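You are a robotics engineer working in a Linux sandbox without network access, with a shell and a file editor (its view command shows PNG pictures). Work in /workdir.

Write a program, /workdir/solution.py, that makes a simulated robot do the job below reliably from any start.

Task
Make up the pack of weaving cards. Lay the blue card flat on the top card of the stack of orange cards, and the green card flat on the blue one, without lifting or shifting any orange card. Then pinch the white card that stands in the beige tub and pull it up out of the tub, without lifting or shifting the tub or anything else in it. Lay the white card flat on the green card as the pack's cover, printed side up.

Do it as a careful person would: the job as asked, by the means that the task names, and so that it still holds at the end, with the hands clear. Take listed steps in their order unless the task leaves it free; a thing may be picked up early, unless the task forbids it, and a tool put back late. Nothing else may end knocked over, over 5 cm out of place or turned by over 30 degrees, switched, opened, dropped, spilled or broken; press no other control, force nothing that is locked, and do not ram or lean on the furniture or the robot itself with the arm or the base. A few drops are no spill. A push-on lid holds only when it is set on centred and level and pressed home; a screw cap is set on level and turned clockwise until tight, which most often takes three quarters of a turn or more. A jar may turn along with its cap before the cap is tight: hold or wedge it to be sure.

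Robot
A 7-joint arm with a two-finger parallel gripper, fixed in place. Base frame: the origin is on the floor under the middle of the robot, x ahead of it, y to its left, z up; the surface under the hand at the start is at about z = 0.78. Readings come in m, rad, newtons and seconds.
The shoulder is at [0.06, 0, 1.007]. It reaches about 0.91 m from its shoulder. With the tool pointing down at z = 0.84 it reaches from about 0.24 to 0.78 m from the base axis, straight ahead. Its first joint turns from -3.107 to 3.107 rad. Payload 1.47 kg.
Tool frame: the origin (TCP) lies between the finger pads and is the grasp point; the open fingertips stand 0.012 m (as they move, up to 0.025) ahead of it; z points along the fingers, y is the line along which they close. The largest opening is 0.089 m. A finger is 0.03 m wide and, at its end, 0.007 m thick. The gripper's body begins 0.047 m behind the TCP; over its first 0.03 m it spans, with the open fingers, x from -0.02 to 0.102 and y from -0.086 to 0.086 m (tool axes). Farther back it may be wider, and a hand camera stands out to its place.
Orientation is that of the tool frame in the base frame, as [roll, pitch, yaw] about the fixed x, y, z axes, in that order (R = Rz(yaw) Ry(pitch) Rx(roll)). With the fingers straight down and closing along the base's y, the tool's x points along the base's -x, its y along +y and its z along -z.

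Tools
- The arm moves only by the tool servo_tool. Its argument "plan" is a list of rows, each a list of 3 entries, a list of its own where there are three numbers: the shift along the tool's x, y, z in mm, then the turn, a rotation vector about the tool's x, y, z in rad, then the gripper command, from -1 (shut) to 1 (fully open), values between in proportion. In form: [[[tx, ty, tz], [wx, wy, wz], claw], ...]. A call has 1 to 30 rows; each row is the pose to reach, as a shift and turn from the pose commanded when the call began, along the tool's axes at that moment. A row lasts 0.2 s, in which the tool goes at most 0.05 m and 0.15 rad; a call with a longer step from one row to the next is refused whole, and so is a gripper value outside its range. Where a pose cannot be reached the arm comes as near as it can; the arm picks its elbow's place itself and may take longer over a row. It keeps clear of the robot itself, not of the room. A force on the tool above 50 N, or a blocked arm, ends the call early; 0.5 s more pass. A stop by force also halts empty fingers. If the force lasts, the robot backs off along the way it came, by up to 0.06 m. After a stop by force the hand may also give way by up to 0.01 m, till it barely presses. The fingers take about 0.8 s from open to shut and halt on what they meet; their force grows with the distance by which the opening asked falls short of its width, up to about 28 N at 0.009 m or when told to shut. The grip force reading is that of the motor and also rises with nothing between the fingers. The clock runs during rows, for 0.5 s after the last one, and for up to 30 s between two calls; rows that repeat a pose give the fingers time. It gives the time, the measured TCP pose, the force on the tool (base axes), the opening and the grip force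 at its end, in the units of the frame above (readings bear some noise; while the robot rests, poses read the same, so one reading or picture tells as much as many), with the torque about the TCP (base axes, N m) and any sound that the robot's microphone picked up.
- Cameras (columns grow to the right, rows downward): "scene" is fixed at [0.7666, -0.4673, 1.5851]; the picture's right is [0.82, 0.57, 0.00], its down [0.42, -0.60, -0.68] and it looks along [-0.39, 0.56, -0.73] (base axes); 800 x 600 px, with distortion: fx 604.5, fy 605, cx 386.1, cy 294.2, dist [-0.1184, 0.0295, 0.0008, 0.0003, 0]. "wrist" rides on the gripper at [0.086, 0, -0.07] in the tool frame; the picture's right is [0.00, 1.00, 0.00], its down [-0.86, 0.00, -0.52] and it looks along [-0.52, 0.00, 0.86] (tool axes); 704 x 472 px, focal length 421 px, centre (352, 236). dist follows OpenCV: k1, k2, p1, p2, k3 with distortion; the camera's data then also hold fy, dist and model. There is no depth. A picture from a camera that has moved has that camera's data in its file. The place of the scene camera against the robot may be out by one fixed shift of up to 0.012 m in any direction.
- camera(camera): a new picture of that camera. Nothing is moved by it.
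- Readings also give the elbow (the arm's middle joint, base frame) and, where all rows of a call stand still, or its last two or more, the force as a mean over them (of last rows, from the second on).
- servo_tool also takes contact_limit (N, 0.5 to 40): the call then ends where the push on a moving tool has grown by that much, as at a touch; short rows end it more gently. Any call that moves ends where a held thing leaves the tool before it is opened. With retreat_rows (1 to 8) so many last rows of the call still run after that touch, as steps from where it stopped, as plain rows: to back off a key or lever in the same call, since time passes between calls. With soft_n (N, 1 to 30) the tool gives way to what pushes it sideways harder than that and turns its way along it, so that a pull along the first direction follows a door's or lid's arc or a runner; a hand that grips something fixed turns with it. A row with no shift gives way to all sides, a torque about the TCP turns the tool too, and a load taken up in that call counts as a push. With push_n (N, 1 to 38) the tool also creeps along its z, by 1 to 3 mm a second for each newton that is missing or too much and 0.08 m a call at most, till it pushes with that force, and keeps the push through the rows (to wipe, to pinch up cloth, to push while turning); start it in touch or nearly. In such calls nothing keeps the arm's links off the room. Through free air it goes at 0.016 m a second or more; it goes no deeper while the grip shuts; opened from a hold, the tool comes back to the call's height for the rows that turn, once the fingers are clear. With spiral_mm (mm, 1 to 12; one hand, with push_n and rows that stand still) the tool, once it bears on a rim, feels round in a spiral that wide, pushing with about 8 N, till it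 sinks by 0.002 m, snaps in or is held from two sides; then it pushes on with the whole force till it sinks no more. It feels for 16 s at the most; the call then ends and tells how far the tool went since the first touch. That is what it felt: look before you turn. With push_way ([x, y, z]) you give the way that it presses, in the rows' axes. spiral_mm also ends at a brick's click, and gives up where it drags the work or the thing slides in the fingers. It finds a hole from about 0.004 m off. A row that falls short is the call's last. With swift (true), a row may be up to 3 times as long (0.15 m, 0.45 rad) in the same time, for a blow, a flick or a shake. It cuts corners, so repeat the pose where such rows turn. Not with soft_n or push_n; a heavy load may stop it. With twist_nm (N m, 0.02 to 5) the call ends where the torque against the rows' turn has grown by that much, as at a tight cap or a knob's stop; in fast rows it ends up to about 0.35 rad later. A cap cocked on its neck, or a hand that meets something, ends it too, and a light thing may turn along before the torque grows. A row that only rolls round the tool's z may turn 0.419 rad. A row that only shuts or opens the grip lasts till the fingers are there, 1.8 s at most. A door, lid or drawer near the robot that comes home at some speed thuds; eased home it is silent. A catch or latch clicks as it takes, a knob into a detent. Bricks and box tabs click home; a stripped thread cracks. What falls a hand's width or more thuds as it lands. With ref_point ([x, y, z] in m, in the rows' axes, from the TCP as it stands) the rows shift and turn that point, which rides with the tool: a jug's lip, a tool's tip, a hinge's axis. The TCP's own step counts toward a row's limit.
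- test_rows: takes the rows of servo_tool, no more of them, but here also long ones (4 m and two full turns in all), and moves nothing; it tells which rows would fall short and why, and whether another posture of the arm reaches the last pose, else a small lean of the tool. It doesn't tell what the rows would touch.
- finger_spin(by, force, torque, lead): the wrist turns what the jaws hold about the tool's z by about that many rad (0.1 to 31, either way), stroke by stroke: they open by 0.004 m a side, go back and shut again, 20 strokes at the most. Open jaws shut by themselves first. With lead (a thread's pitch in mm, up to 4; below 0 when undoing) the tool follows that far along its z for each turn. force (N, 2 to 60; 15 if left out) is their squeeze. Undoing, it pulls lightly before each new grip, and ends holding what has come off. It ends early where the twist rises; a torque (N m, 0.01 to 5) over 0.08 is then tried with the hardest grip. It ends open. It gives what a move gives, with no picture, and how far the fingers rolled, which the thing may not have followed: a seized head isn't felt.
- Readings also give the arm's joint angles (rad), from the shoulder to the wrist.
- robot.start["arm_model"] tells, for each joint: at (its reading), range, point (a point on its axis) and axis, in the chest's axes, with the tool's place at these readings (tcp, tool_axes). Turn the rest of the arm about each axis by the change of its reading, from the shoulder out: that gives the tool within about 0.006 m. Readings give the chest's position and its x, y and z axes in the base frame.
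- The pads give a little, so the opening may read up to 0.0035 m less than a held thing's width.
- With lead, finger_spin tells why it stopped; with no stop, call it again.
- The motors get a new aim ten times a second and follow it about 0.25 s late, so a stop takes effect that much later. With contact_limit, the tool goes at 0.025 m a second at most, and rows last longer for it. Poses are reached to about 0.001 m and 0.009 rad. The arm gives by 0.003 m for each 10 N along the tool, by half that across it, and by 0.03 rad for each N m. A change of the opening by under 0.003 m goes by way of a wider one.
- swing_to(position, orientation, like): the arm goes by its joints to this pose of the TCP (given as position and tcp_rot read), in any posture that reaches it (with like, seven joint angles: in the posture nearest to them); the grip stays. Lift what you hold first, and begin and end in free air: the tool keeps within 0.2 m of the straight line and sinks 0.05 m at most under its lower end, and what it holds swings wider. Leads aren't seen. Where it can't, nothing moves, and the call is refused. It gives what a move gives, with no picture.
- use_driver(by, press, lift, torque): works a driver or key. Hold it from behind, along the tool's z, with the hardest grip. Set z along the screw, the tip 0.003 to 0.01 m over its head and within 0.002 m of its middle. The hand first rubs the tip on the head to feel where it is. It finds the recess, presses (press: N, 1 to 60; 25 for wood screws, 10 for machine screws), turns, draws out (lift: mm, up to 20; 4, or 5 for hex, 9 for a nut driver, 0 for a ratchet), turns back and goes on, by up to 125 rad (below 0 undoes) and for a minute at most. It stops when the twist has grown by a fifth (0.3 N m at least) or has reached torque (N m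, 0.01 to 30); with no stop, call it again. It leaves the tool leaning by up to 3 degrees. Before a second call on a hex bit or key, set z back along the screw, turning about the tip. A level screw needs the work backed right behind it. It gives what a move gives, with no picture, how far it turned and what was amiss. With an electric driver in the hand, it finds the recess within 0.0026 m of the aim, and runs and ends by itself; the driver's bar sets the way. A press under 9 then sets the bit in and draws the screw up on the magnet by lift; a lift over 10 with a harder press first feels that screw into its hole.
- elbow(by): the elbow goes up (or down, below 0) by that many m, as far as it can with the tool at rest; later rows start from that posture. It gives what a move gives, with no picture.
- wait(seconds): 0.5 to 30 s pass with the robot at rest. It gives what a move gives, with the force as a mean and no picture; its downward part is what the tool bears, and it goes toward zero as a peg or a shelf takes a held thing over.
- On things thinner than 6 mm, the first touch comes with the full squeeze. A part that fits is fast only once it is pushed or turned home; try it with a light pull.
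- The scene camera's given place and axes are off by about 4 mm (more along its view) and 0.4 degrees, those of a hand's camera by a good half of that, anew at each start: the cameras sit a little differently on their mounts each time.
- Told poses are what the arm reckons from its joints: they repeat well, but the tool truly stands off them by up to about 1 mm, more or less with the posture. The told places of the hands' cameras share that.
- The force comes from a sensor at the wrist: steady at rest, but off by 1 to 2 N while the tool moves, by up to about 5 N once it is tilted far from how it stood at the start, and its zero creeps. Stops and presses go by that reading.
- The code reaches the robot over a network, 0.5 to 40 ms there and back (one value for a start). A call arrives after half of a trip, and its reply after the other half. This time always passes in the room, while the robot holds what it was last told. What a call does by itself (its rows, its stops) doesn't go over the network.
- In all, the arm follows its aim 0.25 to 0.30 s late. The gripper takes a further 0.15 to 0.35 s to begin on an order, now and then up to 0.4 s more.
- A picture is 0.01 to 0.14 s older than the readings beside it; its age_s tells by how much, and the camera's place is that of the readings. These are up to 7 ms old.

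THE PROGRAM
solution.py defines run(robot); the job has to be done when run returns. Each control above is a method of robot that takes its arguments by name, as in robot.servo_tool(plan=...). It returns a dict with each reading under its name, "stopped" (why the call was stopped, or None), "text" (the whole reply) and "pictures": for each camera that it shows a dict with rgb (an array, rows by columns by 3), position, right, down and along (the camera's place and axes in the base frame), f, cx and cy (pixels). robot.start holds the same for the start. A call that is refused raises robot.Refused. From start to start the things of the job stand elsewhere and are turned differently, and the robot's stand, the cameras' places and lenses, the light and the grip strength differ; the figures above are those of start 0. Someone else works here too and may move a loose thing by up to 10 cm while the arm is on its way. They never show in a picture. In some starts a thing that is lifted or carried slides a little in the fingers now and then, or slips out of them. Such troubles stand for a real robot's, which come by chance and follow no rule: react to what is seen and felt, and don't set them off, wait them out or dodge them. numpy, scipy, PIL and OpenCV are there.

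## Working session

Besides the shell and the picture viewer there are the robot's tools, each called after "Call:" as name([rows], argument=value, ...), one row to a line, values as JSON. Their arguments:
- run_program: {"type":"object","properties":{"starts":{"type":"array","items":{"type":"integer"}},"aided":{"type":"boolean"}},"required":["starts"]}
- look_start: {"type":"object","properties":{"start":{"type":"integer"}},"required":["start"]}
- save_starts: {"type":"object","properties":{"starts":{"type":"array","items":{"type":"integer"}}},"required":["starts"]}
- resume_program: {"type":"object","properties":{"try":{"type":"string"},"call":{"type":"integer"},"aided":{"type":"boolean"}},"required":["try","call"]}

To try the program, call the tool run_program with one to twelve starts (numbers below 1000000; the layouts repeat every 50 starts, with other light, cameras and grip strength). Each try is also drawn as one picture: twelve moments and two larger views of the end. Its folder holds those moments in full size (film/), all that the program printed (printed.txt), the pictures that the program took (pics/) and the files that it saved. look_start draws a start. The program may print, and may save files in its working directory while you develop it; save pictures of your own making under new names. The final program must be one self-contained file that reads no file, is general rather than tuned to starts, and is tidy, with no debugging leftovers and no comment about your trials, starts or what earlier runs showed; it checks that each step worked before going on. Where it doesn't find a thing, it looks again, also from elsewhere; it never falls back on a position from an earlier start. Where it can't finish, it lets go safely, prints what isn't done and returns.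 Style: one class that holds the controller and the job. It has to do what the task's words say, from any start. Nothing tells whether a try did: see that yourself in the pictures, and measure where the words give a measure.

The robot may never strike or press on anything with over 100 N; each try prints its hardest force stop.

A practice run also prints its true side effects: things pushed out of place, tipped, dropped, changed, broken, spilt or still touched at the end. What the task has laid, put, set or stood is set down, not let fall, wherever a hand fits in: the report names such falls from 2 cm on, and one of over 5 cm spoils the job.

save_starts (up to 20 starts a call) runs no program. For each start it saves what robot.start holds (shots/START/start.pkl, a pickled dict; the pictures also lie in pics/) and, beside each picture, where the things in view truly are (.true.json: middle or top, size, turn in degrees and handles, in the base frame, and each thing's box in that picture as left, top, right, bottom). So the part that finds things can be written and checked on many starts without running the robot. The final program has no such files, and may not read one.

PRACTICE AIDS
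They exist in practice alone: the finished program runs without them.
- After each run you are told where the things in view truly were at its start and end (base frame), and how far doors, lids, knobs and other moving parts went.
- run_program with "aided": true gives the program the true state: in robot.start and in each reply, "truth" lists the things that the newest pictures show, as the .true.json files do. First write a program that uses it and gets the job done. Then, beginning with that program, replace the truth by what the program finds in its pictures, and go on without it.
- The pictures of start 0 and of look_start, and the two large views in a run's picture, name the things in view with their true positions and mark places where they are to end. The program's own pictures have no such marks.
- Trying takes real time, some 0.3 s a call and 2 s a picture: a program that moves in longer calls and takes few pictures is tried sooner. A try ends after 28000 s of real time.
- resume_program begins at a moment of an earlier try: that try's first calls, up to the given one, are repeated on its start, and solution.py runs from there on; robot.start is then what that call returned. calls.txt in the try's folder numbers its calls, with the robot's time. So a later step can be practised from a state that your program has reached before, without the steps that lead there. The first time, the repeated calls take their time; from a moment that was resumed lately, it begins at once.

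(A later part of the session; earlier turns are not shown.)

```bash
cd /workdir; sed -n 820,1231p solution.py
```

```text
        return top is not None

    def loose_cards(self, picture, name):
        """All that may be this card on the table; other pale things have been there from the start."""
        return [(card, quality) for card, quality in find_cards(picture, name, self.table + CARD_THICKNESS)
                if name != "white" or (self.overlap(name, card) < 0.6 and quality > 0.45)]

    def inspect(self, name, near):
        """Looks closely at a loose card, with the hand placed for pressing on it."""
        for least in (0.7, 0.7, 0.55):
            place = np.r_[near[:2, 3], self.table + (0.2 if name == "white" else LOOK_HEIGHT)]
            goal = hand(place, self.pressing_heading(place[None], 0.0))
            if np.linalg.norm((goal - self.tool)[:3, 3]) > 0.02:
                self.travel(self.raised(goal, SAFE_HEIGHT) if apart(near, self.tub) < 0.11 else goal, STANCE)
            picture = self.look()
            sightings = self.loose_cards(picture, name)
            card, near = best_of(sightings, least), best_of(sightings, 0.12)
            if card is not None:
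                for other in self.loose.keys() - {name}:
                    self.loose[other] = best_of(self.loose_cards(picture, other), 0.7, self.loose[other])
                self.loose[name] = card
                return picture
            if near is None:
                break
        return None

    def locate(self, name):
        """Finds a loose card where it was last seen, or else anywhere on the table."""
        last = self.loose[name]
        for spot in [None, np.clip(last[:2, 3], (0.38, -0.4), (0.68, 0.55)), *VIEWPOINTS]:
            hint = last if spot is None else best_of(self.loose_cards(self.look_down(spot, SURVEY_HEIGHT), name), 0.4)
            picture = None if hint is None else self.inspect(name, hint)
            if picture is not None:
                return picture
        raise Setback("it is nowhere to be seen")

    def locate_tub(self):
        """Finds the tub where it was last seen, or else anywhere; returns a picture from over it."""
        for spot in [None, self.tub[:2, 3], *VIEWPOINTS]:
            hint = self.tub if spot is None else best_of(
                find_tubs(self.look_down(spot, SURVEY_HEIGHT), self.table + TUB_HEIGHT), 0.4)
            for _ in range(2 if hint is not None else 0):
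                picture = self.look_down(hint[:3, 3], 0.32)
                tub = best_of(find_tubs(picture, self.table + TUB_HEIGHT), 0.4)
                if tub is None:
                    break
                centred, self.tub, hint = apart(tub, hint) < 0.025, tub, tub
                if centred:
                    return picture
        raise Setback("the tub is nowhere to be seen")

    # ------------------------------------------- sliding a card to the edge

    def pressing_heading(self, places, turn):
        """The heading for a stroke that keeps the hand off the tub, the robot and its wrist stop."""
        places = places[:, :2]

        def cost(heading):
            headings = heading + np.linspace(0, turn, len(places))
            ahead = np.stack([np.cos(headings), np.sin(headings)], -1)
            to_tub = self.tub[:2, 3] - places
            x, y = np.sum(to_tub * ahead, 1), to_tub[:, 1] * ahead[:, 0] - to_tub[:, 0] * ahead[:, 1]
            gap = np.hypot(x - np.clip(x, -0.04, 0.105), np.maximum(np.abs(y) - 0.06, 0)).min() - TUB_REACH
            twist = np.abs(wrap(headings - bearing(places.T))).max()
            camera = np.linalg.norm(places + 0.1 * ahead - SHOULDER[:2], axis=1).min()
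            return (crowding(gap, 0.035) + crowding(camera, 0.19) + 100 * (twist > 2.7)
                    + 0.3 * twist ** 2 + 0.3 * abs(wrap(heading - hand_heading(self.tool))))

        return min(hand_heading(self.tool) + np.radians(np.arange(0, 360, 10)), key=cost)

    def route_to_edge(self, name):
        """A free way for a card to a stretch of the edge where the leaning hand has room."""
        card = self.loose[name][:3, 3]
        radius = np.linalg.norm(size_of(name)) / 2
        inset = self.inset(np.dstack([GRID, np.full(GRID.shape[:2], self.table)]))
        others = sum(crowding(distance_from(other[:3, 3]), radius + 0.06)
                     for key, other in self.loose.items() if key != name)
        reach = np.linalg.norm(GRID, axis=-1)
        cost = (1 + others + 3 * crowding(distance_from(self.tub[:3, 3]), 0.15) + 3 * crowding(reach, 0.29)
                + crowding(self.clearance, radius + 0.015) + crowding(inset, 0.04) + 3 * crowding(-reach, -0.74))
        behind = self.tub[:3, 3] + 0.075 * self.edge[:3, 0]
        berth = (others + 3 * crowding(distance_from(behind), 0.2) + crowding(self.clearance, 0.1)
                 + 3 * crowding(np.abs(GRID[..., 1]), 0.32) + 3 * crowding(-np.abs(GRID[..., 1]), -0.6))
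        end_cost = 0.05 * berth + 0.3 * distance_from(self.pack[:3, 3]) + 1e6 * (np.abs(inset - 0.04) > 0.0051)
        return cheapest_route(card, cost, end_cost)

    def press(self, place, heading, force):
        """Sets the fingertips down, gently, until they press with a force."""
        hover = within_reach(hand((*place, self.table + 0.05), heading))
        gap = lowest_fingertip(hover, STANCE) - self.table - CARD_THICKNESS
        hover[2, 3] += (0.004 if self.table_felt else 0.015) - gap
        self.move(self.raised(hover, LOOK_HEIGHT), shifted(hover, (0, 0, 0.015)), opening=STANCE)
        if self.feel(hover) and self.table_felt:
            raise Setback("something stands in the fingers' way")
        for _ in range(3):
            if self.bear_down([self.tool] * 8, force):
                break
            if self.force[2] > force / 2:
                return
        raise Setback("the fingers have found no hold on the card")

    def stroke(self, name, places, turn, grasp, force=PRESS_FORCE):
        """Slides and turns a card under the fingertips, which press on it grasp off its middle.

        If the card has been moved away meanwhile, they only lift again. The
        first firm, upright press on a card also tells the table's height.
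        """
        self.press(places[0] + grasp, self.pressing_heading(places + grasp, turn), force)
        picture = self.look()
        if agreement(picture, name, self.loose[name]) > (0.6 if name == "white" else 0.85):
            if force == PRESS_FORCE and tilt_of(self.tool @ DOWN) < 0.03 and not self.table_felt:
                self.table = self.tool[2, 3] - tip_ahead(self.opening) - CARD_THICKNESS
                self.table_felt = True
            motions = [pose((*place, 0), angle) @ pose((*-places[0], 0))
                       for place, angle in zip(places[1:], np.linspace(0, turn, len(places))[1:])]
            self.bear_down([motion @ self.tool for motion in motions], force)
            self.loose[name] = motions[-1] @ self.loose[name]
        self.send(self.between(self.tool, shifted(self.tool, (0, 0, 0.012)), 0.003))
        self.move(self.raised(self.tool, LOOK_HEIGHT))

    def draw_off(self, name, route):
        """Draws a card away from what it may lie on, pressing lightly and on its leading end alone."""
        card = self.loose[name]
        places = resampled([card[:2, 3], *route[3:], route[-1]], 0.004, 0.06)
        way = (places[-1] - places[0]) / np.linalg.norm(places[-1] - places[0])
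        to_rim = 0.5 / np.max(np.abs(way @ card[:2, :2]) / size_of(name))
        self.stroke(name, places, 0.0, (to_rim - 0.007) * way, LIGHT_FORCE)

    def slide_to_edge(self, name):
        """Slides a card until it lies square to the table's edge and overhangs it."""
        period = np.pi if name == "white" else np.pi / 2
        wanted = COVER_INSET if name == "white" else CARD_INSET
        pictures = []
        for _ in range(24):
            picture = self.locate(name)
            pictures.append(without(picture, self.loose[name], size_of(name)))
            if self.lies_on_something(name):
                raise Stuck(f"the {name} card lies on other things, which sliding it would drag along")
            middle = self.loose[name][:3, 3]
            if self.inset(middle) < 0.06 and abs(middle[1]) > 0.27:
                self.measure_edge(pictures[-2:], middle)
            inset, inward = self.inset(middle), self.edge[:2, 0]
            skew = wrap(heading_of(self.edge) - heading_of(self.loose[name]), period)
            route = self.route_to_edge(name)
            in_berth = inset < 0.06 and abs((route[-1] - middle[:2]) @ self.edge[:2, 1]) < 0.025
            if in_berth and abs(skew) < np.radians(3) and abs(inset - wanted) < 0.0025:
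                return
            if inset > 0.1 and values_under(self.room_for(name), self.loose[name], size_of(name)).min() < 0.018:
                self.draw_off(name, route)
                continue
            route = np.array([middle[:2]] if in_berth else [middle[:2], *route[2:-1], route[-1]])
            end = route[-1] + inward * (wanted - self.inset(np.r_[route[-1], self.table]))
            spare = abs(skew) * TURNING_RUN - length_of([*route, end])
            if abs(skew) > np.radians(2) and spare > 0:
                route = np.array([*route, route[-1] + inward * (spare / 2 + 0.003)])
            places = resampled([*route, end], 0.004, 0.12)
            most = length_of(places) / TURNING_RUN
            turn = np.clip(skew / TURN_FOLLOWED, -most, most)
            self.stroke(name, places, turn, 0.008 * inward * (self.inset(np.r_[places[-1], self.table]) < 0.03))
        raise Setback("the card does not come to the edge")

    # ------------------------------------------------------- picking and laying

    def pinch(self, card, size):
        """Closes on a card's two sides, and makes sure that it is between the fingers."""
        self.grip(size[1] - SQUEEZE)
        if abs(self.opening - size[1]) > 0.0035:
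            raise Setback("the fingers have missed it")
        self.held = (np.linalg.inv(self.tool) @ card, size)

    def holding(self):
        return self.held is not None and self.opening > self.held[1][1] - 0.0045

    def check_hold(self, name):
        """Sees how the card sits in the fingers; returns the picture."""
        seat, size = self.held
        picture = self.look()
        if not self.holding():
            raise Setback("it is not in the fingers")
        card, quality = find_held_card(picture, name, self.tool @ seat, size)
        if quality < 0.65:
            raise Setback("its place in the fingers is unclear")
        self.held = (np.linalg.inv(self.tool) @ card, size)
        return picture

    def holding_at(self, card):
        """The tool pose that puts the held card into this frame."""
        return card @ np.linalg.inv(self.held[0])

    def take_from_edge(self, name):
        period = np.pi if name == "white" else np.pi / 2
        card, size = squared((self.loose[name], size_of(name)), heading_of(self.edge), period)
        opening = min(size[1] + 0.016, FULL_OPENING)
        beside = apply(card, [(0, s * (opening / 2 + 0.008), 0) for s in (1, -1)])
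        goal = pinch_pose(card, -self.inset(beside).max() - EDGE_GAP, CARD_LEAN, size[1], 0.004)
        self.swing(goal)
        self.move(self.raised(goal, LOOK_HEIGHT), opening=opening)
        self.move(shifted(goal, (0, 0, 0.05)))
        seen, quality = fit_card(self.look(), name, self.loose[name], LYING)
        if quality < 0.6 or apart(seen, card) > 0.005:
            raise Setback("it has moved")
        goal, card = (shifted(frame, (seen - card)[:3, 3]) for frame in (goal, card))
        self.move(shifted(goal, (0, 0, 0.018)))
        if self.feel(goal):
            raise Setback("the fingers have met the table")
        self.pinch(card, size)
        self.move(shifted(self.tool, (0, 0, 0.018)), step=0.005)
        inside = shifted(card, 0.04 * self.edge[:3, 0] + (0, 0, CARRY_HEIGHT))
        self.move(self.holding_at(inside), step=0.015)
        if card[1, 3] < max(self.tub[1, 3], 0) + 0.1:
            self.line_up()

    def tub_grasp(self, cover):
        """The deepest pinch on the standing white card that stays over the rim, and whether it does."""
        for depth in np.arange(0.024, 0.006, -0.001):
            goal = pinch_pose(cover, depth - COVER[0] / 2, COVER_LEAN, COVER[1])
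            if lowest_fingertip(goal, COVER[1]) > self.table + TUB_HEIGHT + 0.0025:
                return goal, True
        return goal, False

    def hover_over_tub(self):
        """Brings the open fingers over the white card in the tub; returns that card, if it is there."""
        picture = self.locate_tub()
        cover, quality = find_standing_cover(picture, self.tub)
        if quality < 0.6:
            return None
        goal, _ = self.tub_grasp(cover)
        self.swing(goal)
        for _ in range(3):
            self.travel(shifted(goal, (0, 0, 0.045)), FULL_OPENING)
            picture = self.look()
            cover, quality = refit_standing_cover(picture, cover)
            if quality < 0.75 or not shows_print(picture, cover):
                return None
            aimed, (goal, _) = goal, self.tub_grasp(cover)
            if np.linalg.norm((goal - aimed)[:3, 3]) < 0.005:
                break
        return cover

    def take_from_tub(self, cover):
        goal, over_rim = self.tub_grasp(cover)
        if not over_rim:
            raise Setback("too little of it stands over the rim")
        self.move(shifted(goal, (0, 0, 0.025)))
        if self.feel(goal, 3.0):
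            raise Setback("the fingers have met the tub")
        self.pinch(cover, COVER)
        self.move(shifted(self.tool, (0, 0, 0.02)), step=0.005)
        self.move(shifted(self.tool, (0, 0, 0.095)), step=0.015)
        self.check_hold("white")
        self.line_up()

    def line_up(self):
        """Takes a held card, over everything, to where it faces the pack from short of the chart."""
        self.swing(hand(self.pack[:3, 3] - 0.32 * self.pack[:3, 0], heading_of(self.pack), CARD_LEAN / 2))

    def carry(self, name):
        """Brings the held card over the pack: low, clear of the tub, and over as little clutter as may be."""
        heading = heading_of(self.pack)
        height = COVER_CARRY_HEIGHT if name == "white" else CARRY_HEIGHT
        start = (self.tool @ self.held[0])[:3, 3]
        high = start[2] > self.table + TUB_HEIGHT
        behind, room = self.tub[:3, 3] + 0.04 * unit(heading), 0.2
        aside = np.abs((GRID - self.pack[:2, 3]) @ self.pack[:2, 1])
        cost = 1 + np.clip((0.07 - self.room_for(name)) / 0.03, 0, 1) * (1 + aside / 0.02)
        if not high:
            cost += 3 * crowding(distance_from(behind), room)
        route = cheapest_route(start, cost, 1e3 * distance_from(self.pack[:3, 3]))
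        places = resampled([start[:2], *route[2:-2], self.pack[:2, 3]], 0.024)[1:]
        # Where the hand lines up with the arm, a dip keeps the wrist bent so that it doesn't flip.
        dips = CARRY_DIP * np.interp(heading - bearing(places.T), (-0.15, -0.03, 0.15, 0.35), (0, 1, 1, 0))
        goals = [self.holding_at(pose((*place, self.table + height), heading, dip * (name != "white")))
                 for place, dip in zip(places, dips)]
        if high:
            blocked = np.flatnonzero(np.linalg.norm(places[:-1] - behind[:2], axis=1) < room)
            goals = goals[blocked[-1] + 1 if len(blocked) else 0:]
            goals.insert(0, self.raised(goals[0], self.tool[2, 3] - self.table))
        self.move(*goals, step=0.03)
        self.check_hold(name)

    def laying_pose(self):
        """The tool that rests the held card's front on the pack, with the hand clear of the pack."""
        straddles = self.held[1][1] > max(CARD) + 0.01
        floor = self.table + 0.004 if straddles else self.pack[2, 3] + 0.0005
        for dip in np.radians(np.arange(0, 12.1 if straddles else 18.1, 0.5)):
            card = self.pack @ pose((CARD[0] / 2, 0, CARD_THICKNESS + 0.0007), 0, dip) @ pose((-CARD[0] / 2, 0, 0))
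            goal = self.holding_at(card)
            lacking = floor - lowest_fingertip(goal, self.opening, 0 if straddles else 0.002)
            if lacking < 0 and tilt_of(goal @ DOWN) < GREATEST_LEAN:
                break
        return shifted(goal, (0, 0, max(lacking, 0)))

    def set_down(self, name):
        self.move(shifted(self.laying_pose(), (0, 0, 0.012)), step=0.02)
        self.check_hold(name)
        goal = self.laying_pose()
        self.feel(goal, 2.5)
        self.release(name)

    def release(self, name):
        """Opens the fingers, notes where the card is likely to lie, and draws the hand up."""
        seat, size = self.held
        card = self.tool @ seat
        self.loose[name] = pose((*card[:2, 3], self.table + CARD_THICKNESS), heading_of(card))
        self.held = None
        self.grip(min(size[1] + 0.014, FULL_OPENING))
        self.send(self.between(self.tool, shifted(self.tool, (0, 0, 0.025)), 0.008))

    def recover(self, name):
        """Frees the hand after a setback; a card that it still holds is taken up for a new approach."""
        if self.held is not None:
            self.grip(self.asked)
            if not self.holding():
                self.release(name)
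        self.send(self.between(self.tool, self.raised(self.tool, SAFE_HEIGHT), 0.02))
        if self.held is not None:
            self.line_up()

    def fetch(self, name):
        cover = self.hover_over_tub() if name == "white" else None
        if cover is not None:
            self.take_from_tub(cover)
        elif name in self.loose:
            self.slide_to_edge(name)
            self.take_from_edge(name)
        else:
            raise Setback("it is not to be seen in the tub")

    def is_laid(self, name):
        """Whether the card, if it was let go near the pack, is seen to cover the one before it."""
        if self.held is not None or name not in self.loose or apart(self.loose[name], self.pack) > 0.12:
            return False
        picture = self.look_at_pack(0.24 if name == "white" else 0.18)
        if self.sight_pack(picture):
            return False
        sightings = self.near_pack(picture, name, 0.035, LYING)
        if name == "white":
            card = best_of([(card, quality) for card, quality in sightings if shows_print(picture, card)], 0.8)
        else:
            card = best_of(sightings, 0.45)    # slivers of the card beneath blur its sides
        if card is not None and apart(card, self.pack) > GREATEST_OFFSET:
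            raise Stuck(f"the {name} card lies off the pack's middle")
        return card is not None

    def lay(self, name):
        """Puts one card on the pack, finding it again as often as it gets away."""
        for attempt in range(ATTEMPTS):
            try:
                if attempt:
                    self.recover(name)
                if self.is_laid(name):
                    return
                if self.held is None:
                    self.fetch(name)
                self.check_hold(name)
                self.carry(name)
                self.set_down(name)
                if self.is_laid(name):
                    return
                raise Setback("it is not to be seen on the pack")
            except Setback as setback:
                print(f"The {name} card: {setback}.")
        raise Stuck(f"the {name} card could not be laid")

    # ------------------------------------------------------------------ the job

    def measure_stack(self):
        """Takes the top orange card's place from close by, with its x axis pointing away from the robot."""
        for _ in range(3):
            self.pack = squared((self.pack, CARD), bearing(self.pack[:3, 3]) / 2, np.pi / 2)[0]
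            if self.sight_pack(self.look_at_pack(0.18)):
                return
            self.survey()
        raise Stuck("the orange stack is not to be seen from close by")

    def make_up(self):
        self.survey()
        self.measure_stack()
        while self.to_lay:
            self.lay(self.to_lay[0])
            self.top = self.to_lay.pop(0)
            del self.loose[self.top]
            self.pack = shifted(self.pack, (0, 0, CARD_THICKNESS))

    def withdraw(self):
        """Puts a card that it still holds down on the barest part of the table, and raises the hand."""
        if self.holding():
            points = np.dstack([GRID, np.full(GRID.shape[:2], self.table)])
            room = np.minimum.reduce([self.clearance, self.inset(points), distance_from(self.tub[:3, 3]) - 0.15,
                                      0.7 - distance_from(np.zeros(2)), distance_from(np.zeros(2)) - 0.35])
            goal = self.holding_at(pose(points[np.unravel_index(np.argmax(room), room.shape)]))
            self.travel(shifted(goal, (0, 0, 0.04)))
            self.feel(goal)
        if self.held is not None:
            self.release(self.to_lay[0])
        self.send(self.between(self.tool, self.raised(self.tool, SAFE_HEIGHT), 0.03))

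    def run(self):
        for stage in (self.make_up, self.withdraw):
            try:
                stage()
            except (Stuck, Setback, self.robot.Refused) as reason:
                print(f"Stopped: {reason}.")
        if self.to_lay:
            print(f"Not done: the pack lacks the {', the '.join(self.to_lay)} card.")
        else:
            print("The pack is made up: blue, green and the white cover.")


def run(robot):
    PackMaker(robot).run()
```

Call:
run_program(starts=[101])

```text
start 101: the program ran to its end; ended at 261 s after 170 calls; force stops 0; side effects: none; picture: runs/051_start101/film.png
truly, at the start (base frame, m): blue card blank middle [0.392, 0.12, 0.78], turned -155.0 degrees; weaving card middle [0.749, 0.271, 0.789], turned -83.0 degrees; green card blank middle [0.299, 0.2, 0.78], turned -175.0 degrees; pasteboard stock card middle [0.476, 0.259, 0.845], turned -167.0 degrees; waste tub middle [0.45, 0.253, 0.828], turned 103.0 degrees; brass bead bangle middle [0.45, 0.253, 0.787], turned 103.0 degrees; bead box lid middle [0.671, 0.123, 0.805], turned to -0.0 degrees (shut 0.0, open 170.0); red bead box middle [0.671, 0.12, 0.792], turned -91.0 degrees; threading chart middle [0.633, 0.32, 0.78], its own corners [[0.577, 0.41, 0.78], [0.571, 0.234, 0.78], [0.689, 0.23, 0.78], [0.695, 0.406, 0.78]], 100% lying open
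truly, at the end (base frame, m): pasteboard stock card middle [0.749, 0.27, 0.792], turned 7.0 degrees; waste tub middle [0.45, 0.253, 0.828], turned 103.0 degrees; weaving card middle [0.752, 0.27, 0.783], turned -80.0 degrees; weaving card middle [0.752, 0.269, 0.782], turned -81.0 degrees; weaving card middle [0.753, 0.269, 0.781], turned -77.0 degrees; weaving card middle [0.753, 0.269, 0.78], turned -73.0 degrees; threading chart middle [0.633, 0.32, 0.78], its own corners [[0.577, 0.41, 0.78], [0.571, 0.234, 0.78], [0.689, 0.23, 0.78], [0.695, 0.406, 0.78]], 100% lying open; bead box lid middle [0.671, 0.123, 0.805], turned to -0.0 degrees (shut 0.0, open 170.0); clear seed bead bag middle [0.782, 0.182, 0.783], turned -90.0 degrees; drop spindle middle [0.77, 0.479, 0.796], turned -13.0 degrees; red bead box middle [0.671, 0.12, 0.792], turned -91.0 degrees; old shell piece bag middle [0.786, 0.373, 0.786], turned -90.0 degrees; green bead bag middle [0.855, 0.279, 0.786], turned -90.0 degrees; amber bead bag middle [0.858, 0.226, 0.786], turned -90.0 degrees; gold bugle bead bag middle [0.78, 0.116, 0.783], turned -90.0 degrees; lace bobbin bag middle [0.679, 0.467, 0.789], turned -90.0 degrees
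truly, parts that move: bead box lid turns from 0 (shut) to 170 (open) degrees: -0 at the start, -0 to -0 on the way, -0 at the end
The pack is made up: blue, green and the white cover.
```

View /workdir/runs/051_start101/film.png

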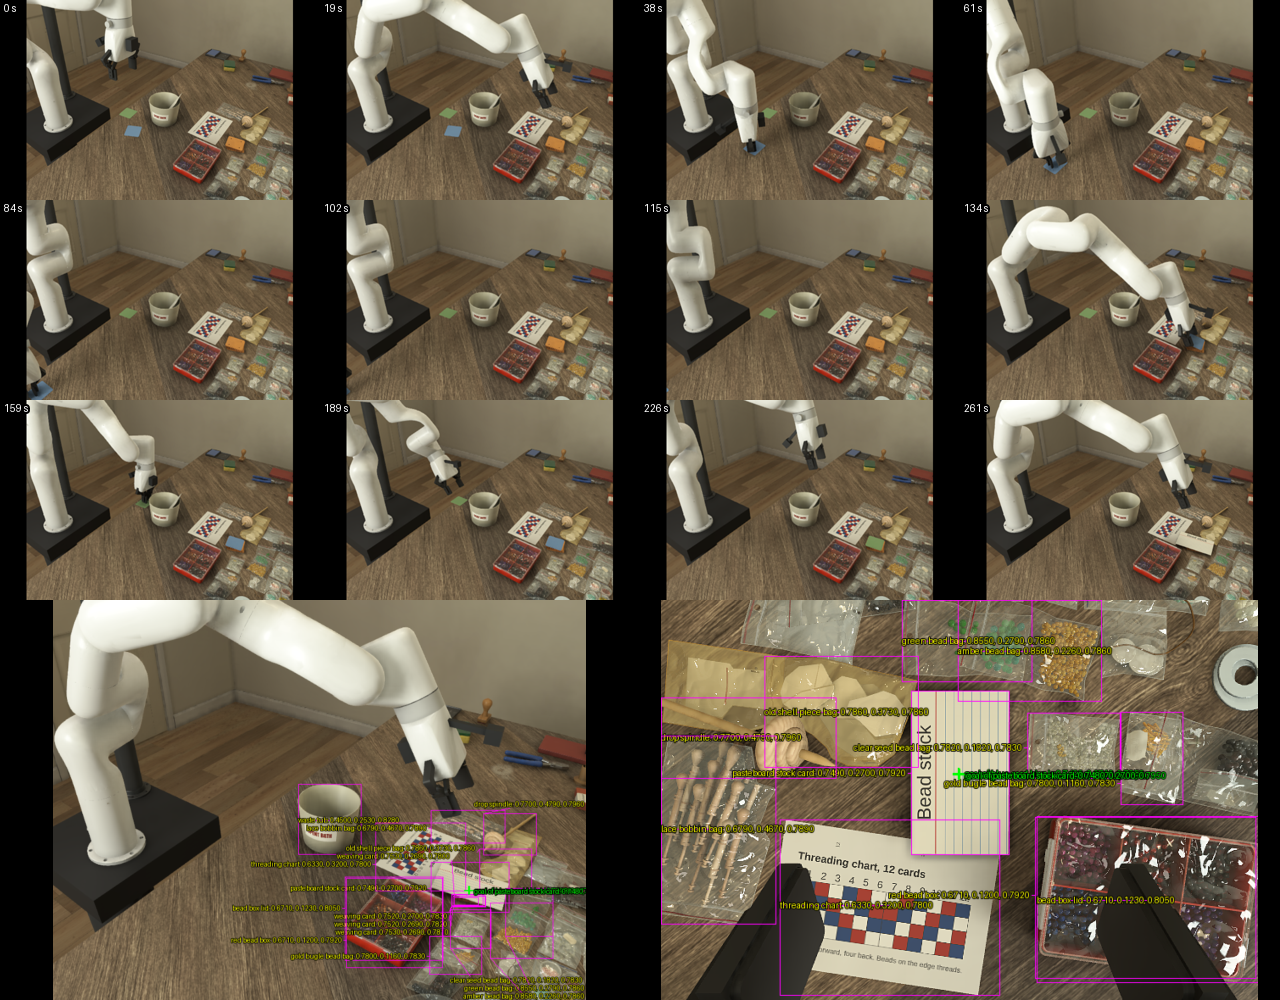

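```bash
cd /workdir; cat runs/051_start101/printed.txt; ls runs/051_start101 runs/051_start101/film
```

```text
The pack is made up: blue, green and the white cover.
runs/051_start101:
calls.txt
film
film.png
pics
printed.txt
solution.py

runs/051_start101/film:
00_0s.png
01_19s.png
02_38s.png
03_61s.png
04_84s.png
05_102s.png
06_115s.png
07_134s.png
08_159s.png
09_189s.png
10_226s.png
11_261s.png
```

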